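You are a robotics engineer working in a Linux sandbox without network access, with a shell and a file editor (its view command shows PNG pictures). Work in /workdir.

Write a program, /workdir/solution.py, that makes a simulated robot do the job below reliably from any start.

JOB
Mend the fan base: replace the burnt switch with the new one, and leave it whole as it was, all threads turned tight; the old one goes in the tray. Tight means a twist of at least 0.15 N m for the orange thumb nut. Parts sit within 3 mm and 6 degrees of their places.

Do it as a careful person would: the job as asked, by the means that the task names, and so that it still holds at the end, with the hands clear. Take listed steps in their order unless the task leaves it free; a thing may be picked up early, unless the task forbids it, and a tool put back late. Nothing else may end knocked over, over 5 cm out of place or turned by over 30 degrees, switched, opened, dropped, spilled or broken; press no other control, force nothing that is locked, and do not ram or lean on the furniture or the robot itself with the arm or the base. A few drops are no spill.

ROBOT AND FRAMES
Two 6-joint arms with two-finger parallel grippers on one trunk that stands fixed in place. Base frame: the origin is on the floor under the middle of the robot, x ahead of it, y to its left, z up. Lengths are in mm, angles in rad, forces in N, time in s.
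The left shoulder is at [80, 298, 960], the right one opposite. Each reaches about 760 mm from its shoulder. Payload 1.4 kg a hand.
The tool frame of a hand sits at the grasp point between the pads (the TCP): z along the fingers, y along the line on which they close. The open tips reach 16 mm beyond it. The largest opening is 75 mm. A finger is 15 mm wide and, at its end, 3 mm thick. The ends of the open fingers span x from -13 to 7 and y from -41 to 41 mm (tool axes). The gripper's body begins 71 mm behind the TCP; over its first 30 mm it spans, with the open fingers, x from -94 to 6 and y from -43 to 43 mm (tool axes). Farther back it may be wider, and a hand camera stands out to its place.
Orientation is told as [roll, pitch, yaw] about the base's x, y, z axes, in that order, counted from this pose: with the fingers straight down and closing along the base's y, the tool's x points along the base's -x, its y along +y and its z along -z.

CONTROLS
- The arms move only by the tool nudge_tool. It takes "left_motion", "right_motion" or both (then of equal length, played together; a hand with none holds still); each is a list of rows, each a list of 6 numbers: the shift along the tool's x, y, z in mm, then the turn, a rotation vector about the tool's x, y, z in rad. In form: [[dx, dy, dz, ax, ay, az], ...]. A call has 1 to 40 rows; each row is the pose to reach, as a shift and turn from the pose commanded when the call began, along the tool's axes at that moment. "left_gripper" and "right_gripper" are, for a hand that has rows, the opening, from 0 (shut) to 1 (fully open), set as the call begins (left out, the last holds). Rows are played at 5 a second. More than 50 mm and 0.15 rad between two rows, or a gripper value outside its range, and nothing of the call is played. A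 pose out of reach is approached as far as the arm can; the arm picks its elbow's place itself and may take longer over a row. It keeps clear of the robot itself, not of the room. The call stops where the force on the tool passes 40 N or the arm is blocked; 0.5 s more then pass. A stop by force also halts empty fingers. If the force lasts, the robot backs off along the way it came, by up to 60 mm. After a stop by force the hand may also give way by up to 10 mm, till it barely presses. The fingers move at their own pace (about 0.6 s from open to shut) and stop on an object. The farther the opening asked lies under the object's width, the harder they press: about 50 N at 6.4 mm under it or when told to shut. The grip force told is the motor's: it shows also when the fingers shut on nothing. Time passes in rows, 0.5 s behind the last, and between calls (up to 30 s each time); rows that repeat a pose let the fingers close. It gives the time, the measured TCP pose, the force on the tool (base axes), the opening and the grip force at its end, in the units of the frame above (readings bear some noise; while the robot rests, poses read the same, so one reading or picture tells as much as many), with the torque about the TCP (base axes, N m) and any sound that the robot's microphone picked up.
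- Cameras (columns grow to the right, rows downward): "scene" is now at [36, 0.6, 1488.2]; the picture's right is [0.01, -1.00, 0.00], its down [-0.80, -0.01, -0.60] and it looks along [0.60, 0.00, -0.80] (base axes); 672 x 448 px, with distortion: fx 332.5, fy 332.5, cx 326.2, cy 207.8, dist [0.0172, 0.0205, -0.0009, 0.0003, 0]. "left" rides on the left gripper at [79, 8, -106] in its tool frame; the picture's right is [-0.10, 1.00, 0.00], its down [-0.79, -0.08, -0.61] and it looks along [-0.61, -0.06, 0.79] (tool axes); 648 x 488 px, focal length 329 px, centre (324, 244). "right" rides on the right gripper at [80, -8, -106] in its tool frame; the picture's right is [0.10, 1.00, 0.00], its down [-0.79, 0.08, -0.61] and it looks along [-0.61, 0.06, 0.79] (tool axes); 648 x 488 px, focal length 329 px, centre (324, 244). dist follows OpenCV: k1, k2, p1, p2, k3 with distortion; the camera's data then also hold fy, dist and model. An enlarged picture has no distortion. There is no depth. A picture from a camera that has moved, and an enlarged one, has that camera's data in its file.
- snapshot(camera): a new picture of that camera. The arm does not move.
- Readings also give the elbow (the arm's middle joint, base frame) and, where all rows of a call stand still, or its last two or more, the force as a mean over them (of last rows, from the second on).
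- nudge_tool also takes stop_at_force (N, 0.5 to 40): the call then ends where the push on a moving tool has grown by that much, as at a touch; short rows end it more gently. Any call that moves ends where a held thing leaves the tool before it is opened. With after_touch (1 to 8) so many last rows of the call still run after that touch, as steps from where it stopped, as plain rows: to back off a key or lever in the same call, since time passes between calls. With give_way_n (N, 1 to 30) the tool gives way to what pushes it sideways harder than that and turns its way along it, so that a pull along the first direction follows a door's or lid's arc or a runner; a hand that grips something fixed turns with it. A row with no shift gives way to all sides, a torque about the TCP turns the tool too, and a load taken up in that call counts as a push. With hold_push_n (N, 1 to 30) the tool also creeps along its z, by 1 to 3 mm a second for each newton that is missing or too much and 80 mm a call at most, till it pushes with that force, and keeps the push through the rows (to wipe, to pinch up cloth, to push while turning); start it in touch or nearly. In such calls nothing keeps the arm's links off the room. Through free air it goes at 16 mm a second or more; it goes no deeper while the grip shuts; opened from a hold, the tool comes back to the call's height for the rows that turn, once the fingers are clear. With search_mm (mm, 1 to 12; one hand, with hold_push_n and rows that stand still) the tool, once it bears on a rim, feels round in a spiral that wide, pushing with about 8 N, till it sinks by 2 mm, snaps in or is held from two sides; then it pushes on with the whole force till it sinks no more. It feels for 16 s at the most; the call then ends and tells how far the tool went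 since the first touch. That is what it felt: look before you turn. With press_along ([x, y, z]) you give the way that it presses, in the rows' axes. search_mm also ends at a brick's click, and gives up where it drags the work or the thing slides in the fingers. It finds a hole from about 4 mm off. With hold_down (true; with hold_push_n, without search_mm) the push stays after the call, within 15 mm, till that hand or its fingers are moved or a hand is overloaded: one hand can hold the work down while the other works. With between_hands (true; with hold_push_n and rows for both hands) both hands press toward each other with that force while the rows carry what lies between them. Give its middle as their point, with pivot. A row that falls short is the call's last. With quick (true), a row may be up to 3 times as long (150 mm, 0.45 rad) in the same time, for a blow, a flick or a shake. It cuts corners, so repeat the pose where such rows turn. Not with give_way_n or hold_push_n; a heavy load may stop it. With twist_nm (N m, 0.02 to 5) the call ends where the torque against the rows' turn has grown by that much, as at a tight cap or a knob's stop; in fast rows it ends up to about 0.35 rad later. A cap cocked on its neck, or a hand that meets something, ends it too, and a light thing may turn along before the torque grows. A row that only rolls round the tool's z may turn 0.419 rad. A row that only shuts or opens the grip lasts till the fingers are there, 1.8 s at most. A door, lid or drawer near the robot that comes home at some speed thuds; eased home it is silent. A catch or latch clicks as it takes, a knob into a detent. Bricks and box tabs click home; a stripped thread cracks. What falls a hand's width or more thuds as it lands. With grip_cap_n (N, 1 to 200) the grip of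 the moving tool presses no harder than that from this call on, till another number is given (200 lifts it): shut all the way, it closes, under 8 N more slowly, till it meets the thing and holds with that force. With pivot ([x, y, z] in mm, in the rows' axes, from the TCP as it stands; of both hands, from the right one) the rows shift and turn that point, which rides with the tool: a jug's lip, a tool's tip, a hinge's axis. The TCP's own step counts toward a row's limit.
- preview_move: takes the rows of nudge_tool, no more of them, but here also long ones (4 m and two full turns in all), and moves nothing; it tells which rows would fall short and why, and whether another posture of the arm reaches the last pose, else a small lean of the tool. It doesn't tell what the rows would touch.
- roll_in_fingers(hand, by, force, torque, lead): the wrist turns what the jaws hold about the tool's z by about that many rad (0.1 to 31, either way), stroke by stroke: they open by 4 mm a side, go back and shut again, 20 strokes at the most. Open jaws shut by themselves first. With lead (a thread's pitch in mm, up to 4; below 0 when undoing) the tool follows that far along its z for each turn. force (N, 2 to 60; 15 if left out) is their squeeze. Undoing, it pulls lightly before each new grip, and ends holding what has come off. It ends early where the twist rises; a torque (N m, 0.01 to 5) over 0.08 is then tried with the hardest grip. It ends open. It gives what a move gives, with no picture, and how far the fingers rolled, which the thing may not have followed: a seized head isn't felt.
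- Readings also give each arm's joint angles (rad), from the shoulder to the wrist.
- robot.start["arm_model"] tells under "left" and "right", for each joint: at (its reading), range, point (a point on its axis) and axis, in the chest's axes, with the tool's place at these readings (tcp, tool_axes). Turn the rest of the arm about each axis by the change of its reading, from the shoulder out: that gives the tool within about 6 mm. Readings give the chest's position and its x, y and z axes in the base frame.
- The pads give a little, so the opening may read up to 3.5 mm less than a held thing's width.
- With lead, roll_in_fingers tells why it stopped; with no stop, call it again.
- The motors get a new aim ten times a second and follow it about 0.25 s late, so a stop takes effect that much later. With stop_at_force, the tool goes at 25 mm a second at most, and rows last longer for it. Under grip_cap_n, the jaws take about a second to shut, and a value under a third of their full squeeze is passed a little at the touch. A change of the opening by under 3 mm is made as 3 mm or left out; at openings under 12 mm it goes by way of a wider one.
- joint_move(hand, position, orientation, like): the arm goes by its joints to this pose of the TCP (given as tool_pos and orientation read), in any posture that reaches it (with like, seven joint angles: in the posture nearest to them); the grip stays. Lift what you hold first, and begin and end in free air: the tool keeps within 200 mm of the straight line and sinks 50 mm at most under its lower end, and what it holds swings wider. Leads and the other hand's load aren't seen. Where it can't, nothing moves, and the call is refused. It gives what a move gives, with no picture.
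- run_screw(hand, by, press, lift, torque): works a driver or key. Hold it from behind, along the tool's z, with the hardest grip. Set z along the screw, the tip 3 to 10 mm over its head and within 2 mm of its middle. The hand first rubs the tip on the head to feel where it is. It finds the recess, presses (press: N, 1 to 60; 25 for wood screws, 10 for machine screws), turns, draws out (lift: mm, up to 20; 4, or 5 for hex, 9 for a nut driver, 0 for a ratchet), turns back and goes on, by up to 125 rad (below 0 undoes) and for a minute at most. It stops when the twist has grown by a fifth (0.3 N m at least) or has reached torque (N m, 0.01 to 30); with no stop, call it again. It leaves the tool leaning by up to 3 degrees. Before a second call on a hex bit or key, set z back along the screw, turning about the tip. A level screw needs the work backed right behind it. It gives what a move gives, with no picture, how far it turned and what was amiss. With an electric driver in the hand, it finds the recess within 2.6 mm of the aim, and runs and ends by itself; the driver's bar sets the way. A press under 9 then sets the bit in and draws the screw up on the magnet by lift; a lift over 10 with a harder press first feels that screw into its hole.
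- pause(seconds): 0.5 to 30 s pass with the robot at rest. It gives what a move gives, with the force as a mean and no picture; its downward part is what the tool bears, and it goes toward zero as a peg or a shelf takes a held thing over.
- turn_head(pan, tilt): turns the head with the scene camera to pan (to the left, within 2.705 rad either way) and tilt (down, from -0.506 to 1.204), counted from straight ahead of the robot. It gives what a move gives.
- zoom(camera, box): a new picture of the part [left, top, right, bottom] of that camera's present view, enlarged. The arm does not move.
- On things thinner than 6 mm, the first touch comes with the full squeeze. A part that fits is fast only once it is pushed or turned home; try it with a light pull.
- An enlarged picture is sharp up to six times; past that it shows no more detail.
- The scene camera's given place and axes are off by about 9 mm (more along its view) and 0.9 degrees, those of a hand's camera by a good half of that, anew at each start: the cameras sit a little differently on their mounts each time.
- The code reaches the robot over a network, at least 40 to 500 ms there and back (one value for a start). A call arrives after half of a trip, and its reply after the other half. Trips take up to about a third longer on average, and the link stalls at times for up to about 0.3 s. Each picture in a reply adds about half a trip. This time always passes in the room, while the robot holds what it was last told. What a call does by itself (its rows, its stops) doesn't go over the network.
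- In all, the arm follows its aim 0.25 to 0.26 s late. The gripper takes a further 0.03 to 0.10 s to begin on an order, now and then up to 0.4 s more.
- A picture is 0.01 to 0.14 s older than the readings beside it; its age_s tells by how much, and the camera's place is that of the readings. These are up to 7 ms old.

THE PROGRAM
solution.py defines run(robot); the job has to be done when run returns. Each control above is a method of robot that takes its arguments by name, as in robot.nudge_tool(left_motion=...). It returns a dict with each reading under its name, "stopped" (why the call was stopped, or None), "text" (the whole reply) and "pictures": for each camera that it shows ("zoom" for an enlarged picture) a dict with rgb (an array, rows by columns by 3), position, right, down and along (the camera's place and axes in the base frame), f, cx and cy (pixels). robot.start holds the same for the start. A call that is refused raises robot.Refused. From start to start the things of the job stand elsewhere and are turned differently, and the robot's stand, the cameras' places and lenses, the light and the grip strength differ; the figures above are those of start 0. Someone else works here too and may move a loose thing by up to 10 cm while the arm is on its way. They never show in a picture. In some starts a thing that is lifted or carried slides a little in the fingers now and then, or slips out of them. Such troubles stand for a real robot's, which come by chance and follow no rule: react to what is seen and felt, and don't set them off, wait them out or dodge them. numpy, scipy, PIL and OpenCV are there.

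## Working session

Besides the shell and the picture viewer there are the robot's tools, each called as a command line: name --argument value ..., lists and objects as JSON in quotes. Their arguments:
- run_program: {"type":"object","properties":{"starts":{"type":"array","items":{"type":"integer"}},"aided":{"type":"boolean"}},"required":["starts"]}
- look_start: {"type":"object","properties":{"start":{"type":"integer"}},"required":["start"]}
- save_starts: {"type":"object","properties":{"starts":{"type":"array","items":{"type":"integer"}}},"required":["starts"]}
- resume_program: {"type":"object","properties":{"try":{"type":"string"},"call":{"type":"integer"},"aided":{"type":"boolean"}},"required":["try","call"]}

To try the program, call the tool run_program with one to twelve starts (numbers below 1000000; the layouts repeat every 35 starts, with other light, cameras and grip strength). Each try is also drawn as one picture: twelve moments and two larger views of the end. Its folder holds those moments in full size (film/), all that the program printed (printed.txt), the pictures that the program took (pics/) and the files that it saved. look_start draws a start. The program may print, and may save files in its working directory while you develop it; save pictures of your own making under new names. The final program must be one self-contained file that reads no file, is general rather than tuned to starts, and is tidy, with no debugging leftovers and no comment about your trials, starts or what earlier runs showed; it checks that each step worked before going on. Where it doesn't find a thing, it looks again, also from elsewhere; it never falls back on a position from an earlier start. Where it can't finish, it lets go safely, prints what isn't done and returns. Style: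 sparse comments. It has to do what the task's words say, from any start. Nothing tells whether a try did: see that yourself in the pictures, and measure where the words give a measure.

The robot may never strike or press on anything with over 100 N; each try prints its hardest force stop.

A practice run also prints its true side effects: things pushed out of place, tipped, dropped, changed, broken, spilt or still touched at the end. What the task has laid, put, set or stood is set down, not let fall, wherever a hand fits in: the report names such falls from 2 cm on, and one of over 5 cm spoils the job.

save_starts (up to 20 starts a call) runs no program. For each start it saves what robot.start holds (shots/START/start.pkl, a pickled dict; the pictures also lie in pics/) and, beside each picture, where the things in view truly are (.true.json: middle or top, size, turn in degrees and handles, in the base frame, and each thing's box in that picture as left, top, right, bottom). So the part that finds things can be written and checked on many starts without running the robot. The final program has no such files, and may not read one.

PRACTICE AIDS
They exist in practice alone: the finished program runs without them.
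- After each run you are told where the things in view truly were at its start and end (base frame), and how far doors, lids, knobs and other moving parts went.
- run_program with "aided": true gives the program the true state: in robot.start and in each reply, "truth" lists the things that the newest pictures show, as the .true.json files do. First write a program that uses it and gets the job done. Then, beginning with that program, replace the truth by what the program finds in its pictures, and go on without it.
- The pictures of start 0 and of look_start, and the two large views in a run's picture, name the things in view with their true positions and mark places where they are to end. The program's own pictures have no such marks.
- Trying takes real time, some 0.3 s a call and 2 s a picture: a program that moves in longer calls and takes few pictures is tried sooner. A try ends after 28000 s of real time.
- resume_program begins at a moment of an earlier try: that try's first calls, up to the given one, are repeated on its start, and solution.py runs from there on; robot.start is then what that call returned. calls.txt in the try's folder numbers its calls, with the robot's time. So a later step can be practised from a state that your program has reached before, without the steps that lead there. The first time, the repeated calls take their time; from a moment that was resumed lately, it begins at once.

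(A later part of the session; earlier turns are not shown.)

```bash
cd /workdir; d=$(ls -d runs/* | tail -1); cut -c1-200 $d/log.txt | head -90
```

```text
[  85.64    3.74 -109.28] 0.9807692307692307
  2.0 l n6 gNone at [-52.3  49.2 191.8] lag [-2.3 -0.8  1.8] [-0.4  0.1  0.2] F [-0.2 -0.   0.8] M [-0.03  0.06  0.04] w 75.0 0.0  
  sight l 0.97 363 change [-2.9 -0.8  3.8] [-1.8   0.46  1.31] at [-53.9  47.3 195.6]
  6.8 l n19 g0 at [-57.3 -30.5 112.1] lag [-2.2 -0.5  2.1] [-0.4  0.3 -0.3] F [0.3 0.4 1. ] M [ 0.    0.04 -0.01] w 0.0 40.2  
  sight l 0.98 302 change [0.7 2.  0.2] [-0.04 -0.01  0.21] at [-55.2 -29.1 112.1]
  7.8 l n1 gNone at [-55.9 -28.9 109.9] lag [-1.8 -0.3  1.4] [-0.5  0.5 -0.3] F [0.1 0.  0.8] M [ 0.01  0.02 -0.06] w 0.0 39.7  
  8.6 l n1 gNone at [-54.7 -30.5 109.5] lag [-1.4 -1.   1. ] [-0.4  0.3 -0.1] F [-0.9  0.9 -0.1] M [-0.01  0.03 -0.03] w 0.0 39.3  
  9.4 l n1 gNone at [-54.5 -30.2 109.4] lag [-0.9 -1.1  0.5] [-0.3  0.3 -0.1] F [-2.5  0.9  0.6] M [-0.02 -0.01 -0.04] w 0.0 40.0  
  10.2 l n1 gNone at [-53.9 -29.3 109.6] lag [ 0.1 -0.3  0.2] [-0.3  0.2  0.2] F [-0.7  0.2 -0.3] M [-0.01  0.01  0.04] w 0.0 39.5  
  sight l 0.98 295 change [-0.4 -0.7 -0.4] [ 0.04  0.03 -0.17] at [-53.5 -30.8 109.2]
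  11.6 l n3 gNone at [-56.1 -30.  103.6] lag [-1.1  0.   1.6] [0.2 0.1 0. ] F [-0.1 -0.1  1. ] M [ 0.    0.   -0.04] w 0.0 39.6  
  12.8 l n3 gNone at [-55.6 -29.7 101.2] lag [-0.6  0.3  1.2] [0.2 0.1 0.1] F [0.1 0.1 1. ] M [0.   0.02 0.01] w 0.0 39.9  
  14.0 l n3 gNone at [-55.6 -30.2  99. ] lag [-0.6 -0.2  1. ] [0.2 0.1 0. ] F [-0.3  0.1  1.6] M [0.   0.   0.03] w 0.0 40.3  
  15.2 l n3 gNone at [-56.1 -30.4  98.7] lag [-1.  -0.4  2.7] [0.1 0.1 0. ] F [0.9 1.  9.9] M [ 0.04  0.04 -0.02] w 0.0 39.9  
  16.4 l n3 gNone at [-56.3 -30.3  98.2] lag [-1.2 -0.3  4.2] [0.1 0.2 0. ] F [-0.6  2.5 12.4] M [ 0.01  0.05 -0.01] w 0.0 39.0  
  17.6 l n3 gNone at [-56.4 -30.3  97.9] lag [-1.3 -0.3  5.9] [-0.   0.2  0. ] F [ 0.2  3.4 18.2] M [ 0.04  0.   -0.01] w 0.0 40.2  
  18.8 l n3 gNone at [-56.6 -30.2  97.4] lag [-1.6 -0.2  7.4] [-0.2  0.2  0. ] F [ 0.1  4.5 23.9] M [ 0.09  0.   -0.02] w 0.0 39.6  
  sight l 0.96 265 change [1.1 1.  1.9] [-0.1  -0.21  0.22] at [-54.5 -30.1  99.1]
  20.2 l n3 g38 at [-52.8 -32.8 148.7] lag [ 2.2 -2.9 -1.4] [-0.8 -0.6  0.2] F [ 0.4  0.1 -1.9] M [-0.03  0.    0.01] w 38.0 0.1  
  22.6 l n9 gNone at [-60.1  64.9 123.8] lag [-2.6 -1.6 -0.5] [-0.4  0.7  0.5] F [ 1.4 -1.1 -0.3] M [-0.05  0.01  0.03] w 38.0 0.0  
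  sight l 0.81 100 change [-1.3 -2.1 -1.7] [-0.11  0.34 -0.3 ] at [-60.9  62.  121.8]
  27.0 l n18 gNone at [-56.4  70.6 124.4] lag [1.1 1.1 0.3] [ 0.4 -0.7  0.6] F [-2.1  0.  -0.7] M [ 0.   -0.01  0.01] w 38.0 0.0  
  sight l 0.99 283 change [0.1 1.8 0.9] [ 0.34 -0.05  0.01] at [-56.1  71.9 125.2]
  28.4 l n3 gNone at [-59.   70.9 100.1] lag [-1.5  1.4  0.9] [0.5 0.2 0.3] F [0.  0.  1.5] M [ 0.02 -0.01  0.04] w 38.0 0.1  
  sight l 0.98 268 change [0.  1.  0.2] [0.08 0.08 0.15] at [-57.9  71.1 100.2]
  29.4 l n1 gNone at [-58.2  71.5 100.1] lag [-1.   2.3  1.3] [0.7 0.4 0.5] F [-1.   1.9  5.2] M [0.   0.11 0.  ] w 37.8 0.0  
  30.2 l n1 gNone at [-58.5  71.   99.8] lag [-1.9  3.4  1.8] [0.9 0.5 0.7] F [-0.3  1.4 11.9] M [-0.06  0.17  0.01] w 37.8 0.0  
  31.0 l n1 gNone at [-58.5  70.2  99.6] lag [-2.7  3.8  1.9] [1.2 0.7 0.8] F [-3.   4.7 12.2] M [-0.08  0.14  0.  ] w 37.8 0.1  
  31.8 l n1 gNone at [-58.5  70.5  99.5] lag [-3.6  4.7  2.2] [1.3 0.7 1. ] F [-1.3  3.5 15.9] M [-0.08  0.22  0.01] w 37.8 0.1  
stroke 0
  33.4 l n2 g0 at [-58.3  68.8  99.7] lag [-3.4  3.   2.3] [0.9 0.6 0.5] F [-3.1  2.3 13.9] M [ 0.01 -0.11 -0.01] w 24.6 26.9 {'grip_cap_n': 30} 
  36.6 l n13 gNone at [-58.3  68.7 100.7] lag [-0.7  2.2  1.5] [ 0.7  0.3 -1.1] F [-3.   1.2  7.1] M [ 0.03 -0.22 -0.06] w 24.6 26.5  
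  37.6 l n2 gNone at [-58.1  68.6 102.2] lag [-0.5  2.1 -3.9] [ 0.5  0.1 -0.3] F [  2.5  -0.3 -16.5] M [ 0.23 -0.02 -0.04] w 24.6 26.4  
up 1.5941408979997505
   truth [('orange thumb nut', [324.0, 218.0, 828.0], [26.0, 26.0, 15.0], 0.0, 0, [820.0, 836.0]), ('orange thumb nut', [436.0, 82.0, 828.0], [26.0, 26.0, 15.0], -90.0, 0, [820.0, 835.0])]
  38.6 l n1 gNone at [-58.5  68.8 100.9] lag [-0.9  2.3  1.7] [ 0.6  0.1 -0.2] F [1.5 1.  5. ] M [-0.02  0.22  0.01] w 24.6 26.6  
  43.4 l n16 g38 at [-51.1  68.2 100.6] lag [ 6.4 -1.4  1.4] [-0.3 -1.8  0.9] F [-0.3 -0.8  1.5] M [ 0.01 -0.01  0.02] w 37.6 0.0  
stroke 1
  45.0 l n2 g0 at [-53.4  66.9 100.4] lag [ 4.1 -2.7  1.1] [-0.8 -0.9  0.2] F [ 0.  -1.2  1. ] M [ 0.13 -0.06  0.09] w 24.4 25.8 {'grip_cap_n': 30} 
  48.2 l n13 gNone at [-54.7  71.9 100.8] lag [2.9 5.4 1.5] [ 1.8 -0.7 -1. ] F [0.4 3.1 3.6] M [ 0.1   0.18 -0.06] w 24.4 27.7  
  49.2 l n2 gNone at [-54.3  71.7 102.4] lag [ 3.3  5.2 -3.9] [ 1.5 -0.9  0. ] F [  3.8   4.7 -18.6] M [ 0.04 -0.07 -0.04] w 24.4 28.0  
up 1.5992917849883952
   truth [('orange thumb nut', [324.0, 218.0, 828.0], [26.0, 26.0, 15.0], 90.0, 0, [820.0, 836.0]), ('orange thumb nut', [436.0, 82.0, 828.0], [26.0, 26.0, 15.0], -90.0, 0, [820.0, 835.0])]
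  50.2 l n1 gNone at [-54.5  71.9 101.1] lag [3.1 5.4 1.8] [ 1.6 -0.8  0.1] F [1.7 3.5 0.8] M [-0.01  0.1  -0.01] w 24.4 27.8  
  54.6 l n16 g38 at [-54.1  69.8 100.5] lag [3.4 0.2 1.1] [-0.1 -1.   0.9] F [-0.8  0.2  0.9] M [-0.03 -0.01  0.04] w 38.4 0.0  
stroke 2
  56.2 l n2 g0 at [-55.8  68.7 100.3] lag [ 1.7 -0.9  0.8] [-0.2 -0.4  0.4] F [-1.5  0.4  1. ] M [-0.13  0.21 -0.02] w 24.6 26.3 {'grip_cap_n': 30} 
  59.4 l n13 gNone at [-56.5  70.1 100.9] lag [1.1 3.6 1.3] [ 1.  -0.4 -1.3] F [0.1 1.9 2.5] M [ 0.11  0.31 -0.06] w 24.6 25.9  
  60.4 l n2 gNone at [-56.5  69.8 102.1] lag [ 1.1  3.3 -4.5] [ 1.  -0.6 -0.1] F [  0.4   3.  -18.2] M [ 0.1  -0.11 -0.04] w 24.6 26.3  
up 1.1886276946701173
   truth [('orange thumb nut', [324.0, 218.0, 828.0], [26.0, 26.0, 15.0], 180.0, 0, [821.0, 836.0]), ('orange thumb nut', [436.0, 82.0, 828.0], [26.0, 26.0, 15.0], -90.0, 0, [820.0, 835.0])]
  61.5 l n1 gNone at [-56.8  69.8 101.2] lag [0.8 3.3 1.6] [ 1.1 -0.5  0. ] F [-0.3  3.4  3.5] M [-0.28 -0.03  0.02] w 24.6 25.9  
  66.3 l n16 g38 at [-54.2  69.7 100.7] lag [3.3 0.1 1. ] [ 0.1 -0.9  1. ] F [-1.1  0.1 -0.5] M [ 0.03 -0.02  0.05] w 38.4 0.2  
stroke 3
  68.1 l n2 g0 at [-56.   68.7 100.2] lag [ 1.5 -0.8  0.4] [-0.4 -0.3  0.6] F [-0.2 -0.1  1.5] M [-0.05  0.11  0.08] w 24.6 26.5 {'grip_cap_n': 30} 
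  71.3 l n13 gNone at [-56.8  69.9 100.9] lag [0.8 3.4 1. ] [ 1.3 -0.4 -1.1] F [0.5 1.5 2.9] M [ 0.06  0.31 -0.06] w 24.6 26.7  
  72.3 l n2 gNone at [-56.5  69.9 102.3] lag [ 1.1  3.4 -4.6] [ 1.1 -0.6 -0.1] F [  3.4   2.2 -17.9] M [ 0.22 -0.06 -0.07] w 24.6 26.4  
up 1.3980139096127004
   truth [('orange thumb nut', [324.0, 218.0, 829.0], [26.0, 26.0, 15.0], -91.0, 0, [821.0, 836.0]), ('orange thumb nut', [436.0, 82.0, 828.0], [26.0, 26.0, 15.0], -90.0, 0, [820.0, 835.0])]
  73.3 l n1 gNone at [-57.1  69.9 101.1] lag [0.5 3.4 1.2] [ 1.2 -0.5  0. ] F [0.8 1.9 2.2] M [-0.06  0.26  0.  ] w 24.6 26.4  
  77.3 l n16 g38 at [-54.6  69.6 100.4] lag [2.9 0.  0.5] [-0.2 -0.9  1.1] F [-1.4  0.5  0.1] M [0.01 0.01 0.  ] w 37.6 0.1  
stroke 4
  78.9 l n2 g0 at [-55.9  68.5 100.5] lag [ 1.6 -1.1  0.5] [-0.4 -0.5  0.3] F [-1.2 -0.1  1. ] M [ 0.   -0.09  0.06] w 24.6 27.2 {'grip_cap_n': 30} 
  82.1 l n13 gNone at [-56.6  70.2 100.9] lag [1.  3.7 0.7] [ 1.1 -0.1 -1. ] F [-0.4  2.1  2.7] M [ 0.14  0.2  -0.07] w 24.6 27.8  
  83.1 l n2 gNone at [-56.5  69.7 102.5] lag [ 1.1  3.2 -4.7] [ 0.9 -0.2  0. ] F [  2.8   4.2 -20.5] M [ 0.08 -0.09  0.  ] w 24.6 27.7  
up 1.5979077781819342
   truth [('orange thumb nut', [324.0, 218.0, 829.0], [26.0, 26.0, 15.0], -1.0, 0, [821.0, 837.0]), ('orange thumb nut', [436.0, 82.0, 828.0], [26.0, 26.0, 15.0], -90.0, 0, [820.0, 835.0])]
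  84.1 l n1 gNone at [-56.6  69.9 101.3] lag [1.  3.4 1.1] [ 1.  -0.2 -0. ] F [-0.9  3.  -1.8] M [-0.24 -0.03 -0.03] w 24.6 27.0  
  88.1 l n16 g38 at [-54.   69.2 100.5] lag [ 3.5 -0.4  0.3] [ 0.1 -0.9  0.9] F [-1.8 -0.6  1.3] M [ 0.02 -0.02  0.03] w 37.6 0.0  
stroke 5
  89.9 l n2 g0 at [-55.7  68.7 101.1] lag [ 1.8 -0.9  0.8] [-0.1 -0.4  0.3] F [-0.9 -0.5  0.1] M [ 0.19 -0.1   0.01] w 24.6 26.8 {'grip_cap_n': 30} 
  93.1 l n13 gNone at [-56.3  70.3 101.2] lag [1.3 3.8 0.8] [ 1.1 -0.3 -0.9] F [-0.7  2.9  2. ] M [ 0.05  0.26 -0.05] w 24.6 26.9  
  94.1 l n2 gNone at [-56.2  70.1 102.2] lag [ 1.4  3.6 -5.2] [ 0.9 -0.3  0.1] F [  1.6   3.2 -22.4] M [ 0.08 -0.11 -0.04] w 24.6 26.6  
up 1.0067068374703467
   truth [('orange thumb nut', [324.0, 218.0, 829.0], [26.0, 26.0, 15.0], 89.0, 0, [821.0, 837.0]), ('orange thumb nut', [436.0, 82.0, 828.0], [26.0, 26.0, 15.0], -90.0, 0, [820.0, 835.0])]
  95.0 l n1 gNone at [-56.5  70.3 101.3] lag [1.1 3.8 0.9] [ 1.  -0.3  0.2] F [0.6 1.1 0.2] M [0.01 0.15 0.01] w 24.6 27.2  
  99.0 l n16 g38 at [-75.1  77.  100.1] lag [-17.5   7.7  -0.3] [1.8 4.1 2.7] F [-6.9  2.2 11.6] M [ 0.14 -0.14  0.18] w 37.4 0.1  
stroke 6
  100.8 l n2 g0 at [-70.6  80.5 100. ] lag [-13.   11.2  -0.3] [2.9 2.9 1.5] F [-3.1  3.5  8.6] M [-0.15  0.19  0.15] w 22.7 27.0 {'grip_cap_n': 30} 
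  104.0 l n13 gNone at [-70.9  58.2 100.9] lag [-13.4  -8.1  -0.3] [-2.9  3.5 -1.8] F [-5.2 -1.7  5.6] M [-0.04  0.   -0.03] w 21.8 27.1  
  105.1 l n2 gNone at [-70.6  57.8 102.7] lag [-13.1  -8.5  -5.4] [-3.   3.4 -1. ] F [ -3.2  -4.1 -10.5] M [-0.07  0.05 -0.05] w 21.2 24.5  
up 1.8941278571857083
   truth [('orange thumb nut', [324.0, 218.0, 829.0], [26.0, 26.0, 15.0], 164.0, 0, [822.0, 837.0]), ('orange thumb nut', [436.0, 82.0, 828.0], [26.0, 26.0, 15.0], -90.0, 0, [820.0, 835.0])]
  106.0 l n1 gNone at [-71.1  57.8 101.7] lag [-13.6  -8.5   0.6] [-2.8  3.5 -1. ] F [-4.2 -3.1  6.8] M [ 0.    0.03 -0.01] w 21.2 26.6  
  110.0 l n16 g38 at [-77.3  77.2 100.1] lag [-19.7   8.   -0.6] [2.  4.2 2.7] F [-6.6  2.4 15. ] M [ 0.14 -0.2   0.21] w 37.8 0.0  
stroke 7
  111.8 l n2 g0 at [-72.   82.1  99.9] lag [-14.4  12.8  -0.7] [3.2 3.2 1.7] F [-4.   3.8 10.6] M [-0.01 -0.07  0.14] w 21.0 27.6 {'grip_cap_n': 30} 
  115.2 l n13 gNone at [-73.2  56.5 101. ] lag [-15.7  -9.8  -0.4] [-3.5  4.3 -1.5] F [-6.3 -3.6  9.3] M [ 0.08 -0.11 -0.07] w 17.8 25.3  
  116.9 l n2 gNone at [-76.1  53.6 105.1] lag [0. 0. 0.] [0. 0. 0.] F [-1.  -1.1  2.8] M [ 0.03 -0.07  0.  ] w 0.0 42.8  {'stopped': 'stopped in row 2 (left hand): the held thing left the tool; the co
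up 4.023107034219493
```

```bash
cd /workdir && ls -la . src dev && cat src/a_geom.py src/b_kin.py
```

```text
.:
total 64
drwxr-xr-x  8 agent agent  4096 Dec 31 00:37 .
drwxr-xr-x 22 root  root   4096 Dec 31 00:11 ..
drwxr-xr-x  2 agent agent  4096 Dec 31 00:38 dev
drwxr-xr-x  2 agent agent  4096 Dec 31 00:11 pics
drwxr-xr-x 11 agent agent  4096 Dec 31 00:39 runs
drwxr-xr-x 37 agent agent  4096 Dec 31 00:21 shots
-rw-r--r--  1 agent agent 28078 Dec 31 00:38 solution.py
drwxr-xr-x  2 agent agent  4096 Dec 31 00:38 src
drwxr-xr-x  3 agent agent  4096 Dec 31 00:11 start0

dev:
total 15192
drwxr-xr-x 2 agent agent    4096 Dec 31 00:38 .
drwxr-xr-x 8 agent agent    4096 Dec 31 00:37 ..
-rw-r--r-- 1 agent agent  283369 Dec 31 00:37 a.png
-rw-r--r-- 1 agent agent 1044784 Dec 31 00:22 b.png
-rw-r--r-- 1 agent agent    3133 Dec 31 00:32 ba.py
-rw-r--r-- 1 agent agent    1362 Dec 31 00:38 devlog.py
-rw-r--r-- 1 agent agent    1684 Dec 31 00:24 exp0.py
-rw-r--r-- 1 agent agent    2174 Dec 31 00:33 exp1.py
-rw-r--r-- 1 agent agent     595 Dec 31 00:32 fingerpar.pkl
-rw-r--r-- 1 agent agent     301 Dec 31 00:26 io_.py
-rw-r--r-- 1 agent agent    3096 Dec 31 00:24 kin.py
-rw-r--r-- 1 agent agent    1730 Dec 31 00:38 main.py
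-rw-r--r-- 1 agent agent      66 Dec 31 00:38 mk.sh
-rw-r--r-- 1 agent agent     967 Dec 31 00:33 models.py
-rw-r--r-- 1 agent agent     555 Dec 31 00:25 mont.py
-rw-r--r-- 1 agent agent 4699848 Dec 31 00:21 scenes0.png
-rw-r--r-- 1 agent agent 4891250 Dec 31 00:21 scenes1.png
-rw-r--r-- 1 agent agent 4529362 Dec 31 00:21 scenes2.png
-rw-r--r-- 1 agent agent     884 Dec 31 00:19 summ.py
-rw-r--r-- 1 agent agent     430 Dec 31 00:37 t1.py
-rw-r--r-- 1 agent agent    1136 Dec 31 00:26 t2.py
-rw-r--r-- 1 agent agent    1658 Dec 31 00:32 t3.py
-rw-r--r-- 1 agent agent    2274 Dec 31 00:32 t4.py
-rw-r--r-- 1 agent agent    1138 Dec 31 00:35 t5.py
-rw-r--r-- 1 agent agent    1264 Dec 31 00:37 t6.py
-rw-r--r-- 1 agent agent    8970 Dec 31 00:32 vis.py

src:
total 40
drwxr-xr-x 2 agent agent 4096 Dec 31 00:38 .
drwxr-xr-x 8 agent agent 4096 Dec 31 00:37 ..
-rw-r--r-- 1 agent agent 4933 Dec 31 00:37 a_geom.py
-rw-r--r-- 1 agent agent 3832 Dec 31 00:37 b_kin.py
-rw-r--r-- 1 agent agent 9936 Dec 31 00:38 c_vis.py
-rw-r--r-- 1 agent agent 6285 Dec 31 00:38 e_arm.py
"""Replaces the burnt switch of the fan base. Lengths in mm, angles in rad, poses as 4 x 4 matrices."""
import cv2
import numpy as np
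from scipy import ndimage
from scipy.spatial import ConvexHull
from scipy.spatial.transform import Rotation

UP = np.array([0., 0., 1.])
DEG = np.pi / 180


class Trouble(Exception):
    """A step did not work."""


# ---------------------------------------------------------------- geometry

def rot(v):
    return cv2.Rodrigues(np.array(v, float))[0]


def rotvec(R):
    return Rotation.from_matrix(R).as_rotvec()


def rz(a):
    c, s = np.cos(a), np.sin(a)
    return np.array([[c, -s, 0], [s, c, 0], [0, 0, 1.]])


def ry(a):
    c, s = np.cos(a), np.sin(a)
    return np.array([[c, 0, s], [0, 1., 0], [-s, 0, c]])


def rx(a):
    c, s = np.cos(a), np.sin(a)
    return np.array([[1., 0, 0], [0, c, -s], [0, s, c]])


def pose(R=None, p=(0, 0, 0)):
    T = np.eye(4)
    if R is not None:
        T[:3, :3] = R
    T[:3, 3] = p
    return T


def shift(x=0., y=0., z=0.):
    return pose(None, (x, y, z))


def twist(x):
    return pose(rot(x[3:]), x[:3])


def untwist(T):
    return np.r_[T[:3, 3], rotvec(T[:3, :3])]


def inv(T):
    return pose(T[:3, :3].T, -T[:3, :3].T @ T[:3, 3])


def apply(T, P):
    return np.asarray(P, float) @ T[:3, :3].T + T[:3, 3]


def unit(v):
    return np.asarray(v, float) / np.linalg.norm(v)


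def wrap(a):
    return (a + np.pi) % (2 * np.pi) - np.pi


def heading(T):
    return np.arctan2(T[1, 0] - T[0, 1], T[0, 0] + T[1, 1])


def tilt(T):
    return np.arccos(np.clip(T[2, 2], -1, 1))


def levelled(T):
    return pose(rz(heading(T)), T[:3, 3])


def gap(A, B):
    """How far apart two poses are, as a length and an angle."""
    return np.linalg.norm(A[:3, 3] - B[:3, 3]), np.linalg.norm(rotvec(A[:3, :3].T @ B[:3, :3]))


def blend(A, B, t):
    return pose(A[:3, :3] @ rot(rotvec(A[:3, :3].T @ B[:3, :3]) * t), A[:3, 3] + (B[:3, 3] - A[:3, 3]) * t)


def between(A, B, step=20., turn=0.1):
    d, a = gap(A, B)
    n = int(max(1, np.ceil(d / step), np.ceil(a / turn)))
    return [blend(A, B, i / n) for i in range(1, n + 1)]


def span(half, step):
    n = int(np.ceil(half / step - 1e-6))
    return np.arange(-n, n + 1) * step


def grid_moves(xs=(0,), ys=(0,), zs=(0,), turns=(0,)):
    g = np.array(np.meshgrid(xs, ys, zs, turns, indexing='ij'), float).reshape(4, -1)
    M = np.tile(np.eye(4), (g.shape[1], 1, 1))
    M[:, :3, 3] = g[:3].T
    M[:, 0, 0] = M[:, 1, 1] = np.cos(g[3])
    M[:, 1, 0], M[:, 0, 1] = np.sin(g[3]), -np.sin(g[3])
    return M


def outline(hx, hy, z, cut=0., at=(0, 0)):
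    """The corners of a level rectangle, anticlockwise, cut off if so asked."""
    pts = [(hx, hy - cut), (hx - cut, hy), (cut - hx, hy), (-hx, hy - cut)] if cut else [(hx, hy), (-hx, hy)]
    pts = np.r_[pts, np.negative(pts)] + at
    return np.c_[pts, np.full(len(pts), float(z))]


class Solid:
    """A convex body."""

    def __init__(self, corners, planes=None):
        self.corners = np.asarray(corners, float)
        self.planes = np.unique(ConvexHull(self.corners).equations.round(6), axis=0) if planes is None else planes
        self.middle = self.corners.mean(0)
        self.radius = np.linalg.norm(self.corners - self.middle, axis=1).max()

    def at(self, T):
        return Solid(apply(T, self.corners), self.planes @ inv(T))

    def distance(self, P):
        return (P @ self.planes[:, :3].T + self.planes[:, 3]).max(-1)

    def hides(self, eye, P, slack=0.):
        a = self.planes[:, :3] @ eye + self.planes[:, 3] - slack
        b = (P - eye) @ self.planes[:, :3].T
        t = -a / np.where(np.abs(b) < 1e-9, 1e-9, b)
        enter = np.where(b < 0, t, 0).max(1)
        leave = np.where(b >= 0, t, 1).min(1)
        return enter < np.minimum(leave, 1)

    def skin(self, step):
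        """Points all over the surface."""
        pts = [self.corners]
        for a, b, c in self.corners[ConvexHull(self.corners).simplices]:
            n = int(np.ceil(max(np.linalg.norm(b - a), np.linalg.norm(c - a), np.linalg.norm(c - b)) / step))
            i, j = np.triu_indices(n + 1)
            pts.append(a + np.outer(i / n, b - a) + np.outer(1 - j / n, c - a))
        pts = np.concatenate(pts)
        return pts[np.unique(np.round(pts / (0.7 * step)), axis=0, return_index=True)[1]]


def block(hx, hy, z0, z1, at=(0, 0), cut=0.):
    return Solid(np.r_[outline(hx, hy, z0, cut, at), outline(hx, hy, z1, cut, at)])


def post(r, z0, z1, at=(0, 0)):
    return block(r, r, z0, z1, at, 0.586 * r)


def placed(solids, T):
    return [s.at(T) for s in solids]


def clearance(P, solids, enough=30.):
    """The least distance from the points to the solids, up to enough."""
    best = enough
    middle = (P.min(0) + P.max(0)) / 2
    radius = np.linalg.norm(P.max(0) - middle)
    for s in solids:
        if s.distance(middle) < radius + best:
            best = min(best, s.distance(P).min())
    return best


# ---------------------------------------------------------------- the robot's build

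SIDE = {'left': 1., 'right': -1.}
FINGERS_DOWN = np.diag([-1., 1., -1.])
Q_LOW = np.array([-2.583, -1.536, 0.035, -1.536, 0.035, -2.059])
Q_HIGH = np.array([3.019, 2.059, 3.054, 1.536, 3.107, 2.059])
UPPER_ARM, FOREARM, FOREARM_ANGLE, WRIST = 264., np.hypot(245, 60), np.arctan2(60, 245), 74.
WRIST_TO_TCP = np.array([44., 0., 166.3])
TOLD_MOUNT = {'left': pose(rot([-0.4962, -0.5473, 1.6021]), [79.47, 7.77, -105.6]),
              'right': pose(rot([-0.5332, -0.4836, 1.4159]), [79.47, -7.77, -105.6])}


def shoulder(hand):
    return np.array([60., 300. * SIDE[hand], 960.])


def tool_axes(yaw, lean=0.):
    """Fingers down and turned by yaw, with their tips leaning ahead by lean."""
    return rz(yaw) @ ry(-lean) @ FINGERS_DOWN


def arm_points(hand, q):
    """The tool's pose, and the places of the elbow and the two wrist joints."""
    s = SIDE[hand]
    A = rz(-s * q[0])
    rise = np.pi / 2 - q[1]
    fore = rise - q[2] + FOREARM_ANGLE
    pitch = q[1] + q[2] + q[3] - np.pi / 2
    links = np.array([[20 + UPPER_ARM * np.cos(rise), 0, UPPER_ARM * np.sin(rise)],
                      [FOREARM * np.cos(fore), 0, FOREARM * np.sin(fore)],
                      [WRIST * np.cos(pitch), 0, -WRIST * np.sin(pitch)]])
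    joints = shoulder(hand) + np.cumsum(links, 0) @ A.T
    R = A @ ry(pitch - np.pi / 2) @ rx(s * (q[4] - np.pi / 2)) @ rz(s * q[5]) @ FINGERS_DOWN
    return pose(R, joints[2] + R @ WRIST_TO_TCP), joints


def forward(hand, q):
    return arm_points(hand, q)[0]


def solve_arm(hand, T):
    """The joint angles for a tool pose, and how much farther the arm could stretch."""
    s = SIDE[hand]
    w = T[:3, 3] - T[:3, :3] @ WRIST_TO_TCP - shoulder(hand)
    azimuth = np.arctan2(w[1], w[0])
    L = rz(-azimuth) @ T[:3, :3]
    pitch = np.arctan2(-L[2, 2], L[0, 2])
    x, z = np.hypot(w[0], w[1]) - 20. - WRIST * np.cos(pitch), w[2] + WRIST * np.sin(pitch)
    d = np.hypot(x, z)
    bend = np.arccos(np.clip((d * d - UPPER_ARM ** 2 - FOREARM ** 2) / (2 * UPPER_ARM * FOREARM), -1, 1))
    lift = np.pi / 2 - np.arctan2(z, x) - np.arctan2(FOREARM * np.sin(bend), UPPER_ARM + FOREARM * np.cos(bend))
    elbow = bend + FOREARM_ANGLE
    hinge = np.array([-np.sin(pitch), 0, -np.cos(pitch)])
    q = [-s * azimuth, lift, elbow, pitch - lift - elbow + np.pi / 2, np.pi / 2 + s * np.arcsin(np.clip(L[1, 2], -1, 1)),
         s * np.arctan2(hinge @ L[:, 1], hinge @ L[:, 0])]
    return np.array(q), UPPER_ARM + FOREARM - d


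def jacobian(hand, q):
    """The tool's motion, in its own axes, for each joint's."""
    back = inv(forward(hand, q))
    return np.array([untwist(back @ forward(hand, q + 1e-4 * e)) / 1e-4 for e in np.eye(6)]).T


# z, the back edge's x, and the thickness
FINGER_PROFILE = [(16., -4.5, 3.), (-10., -30., 7.5), (-34., -55., 17.), (-49., -94., 25.), (-66., -94., 25.)]


def finger_piece(a, b, side):
    return Solid([(x, side * y, z) for z, back, thick in (a, b) for x in (back, 6.5) for y in (0, thick)])


FINGER = {side: [finger_piece(a, b, side) for a, b in zip(FINGER_PROFILE, FINGER_PROFILE[1:])] for side in (1, -1)}
FINGER_SKIN = {side: np.concatenate([s.skin(step) for s, step in zip(FINGER[side], (4, 6, 9, 14))]) for side in (1, -1)}
PALM = [block(50, 45, -101, -62, (-44, 0)), post(32, -170, -101, (-44, 0))]
PALM_SKIN = np.concatenate([s.skin(14) for s in PALM + [block(50, 8, -128, -112, (30, 0))]])
CAMERA_SKIN = block(16, 16, -24, 4).skin(8)


def hand_solids(width):
    return PALM + [s.at(shift(y=side * width / 2)) for side in (1, -1) for s in FINGER[side]]


def hand_skin(hand, width):
    return np.concatenate([FINGER_SKIN[1] + [0, width / 2, 0], FINGER_SKIN[-1] - [0, width / 2, 0], PALM_SKIN,
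                           apply(TOLD_MOUNT[hand], CAMERA_SKIN)])
```

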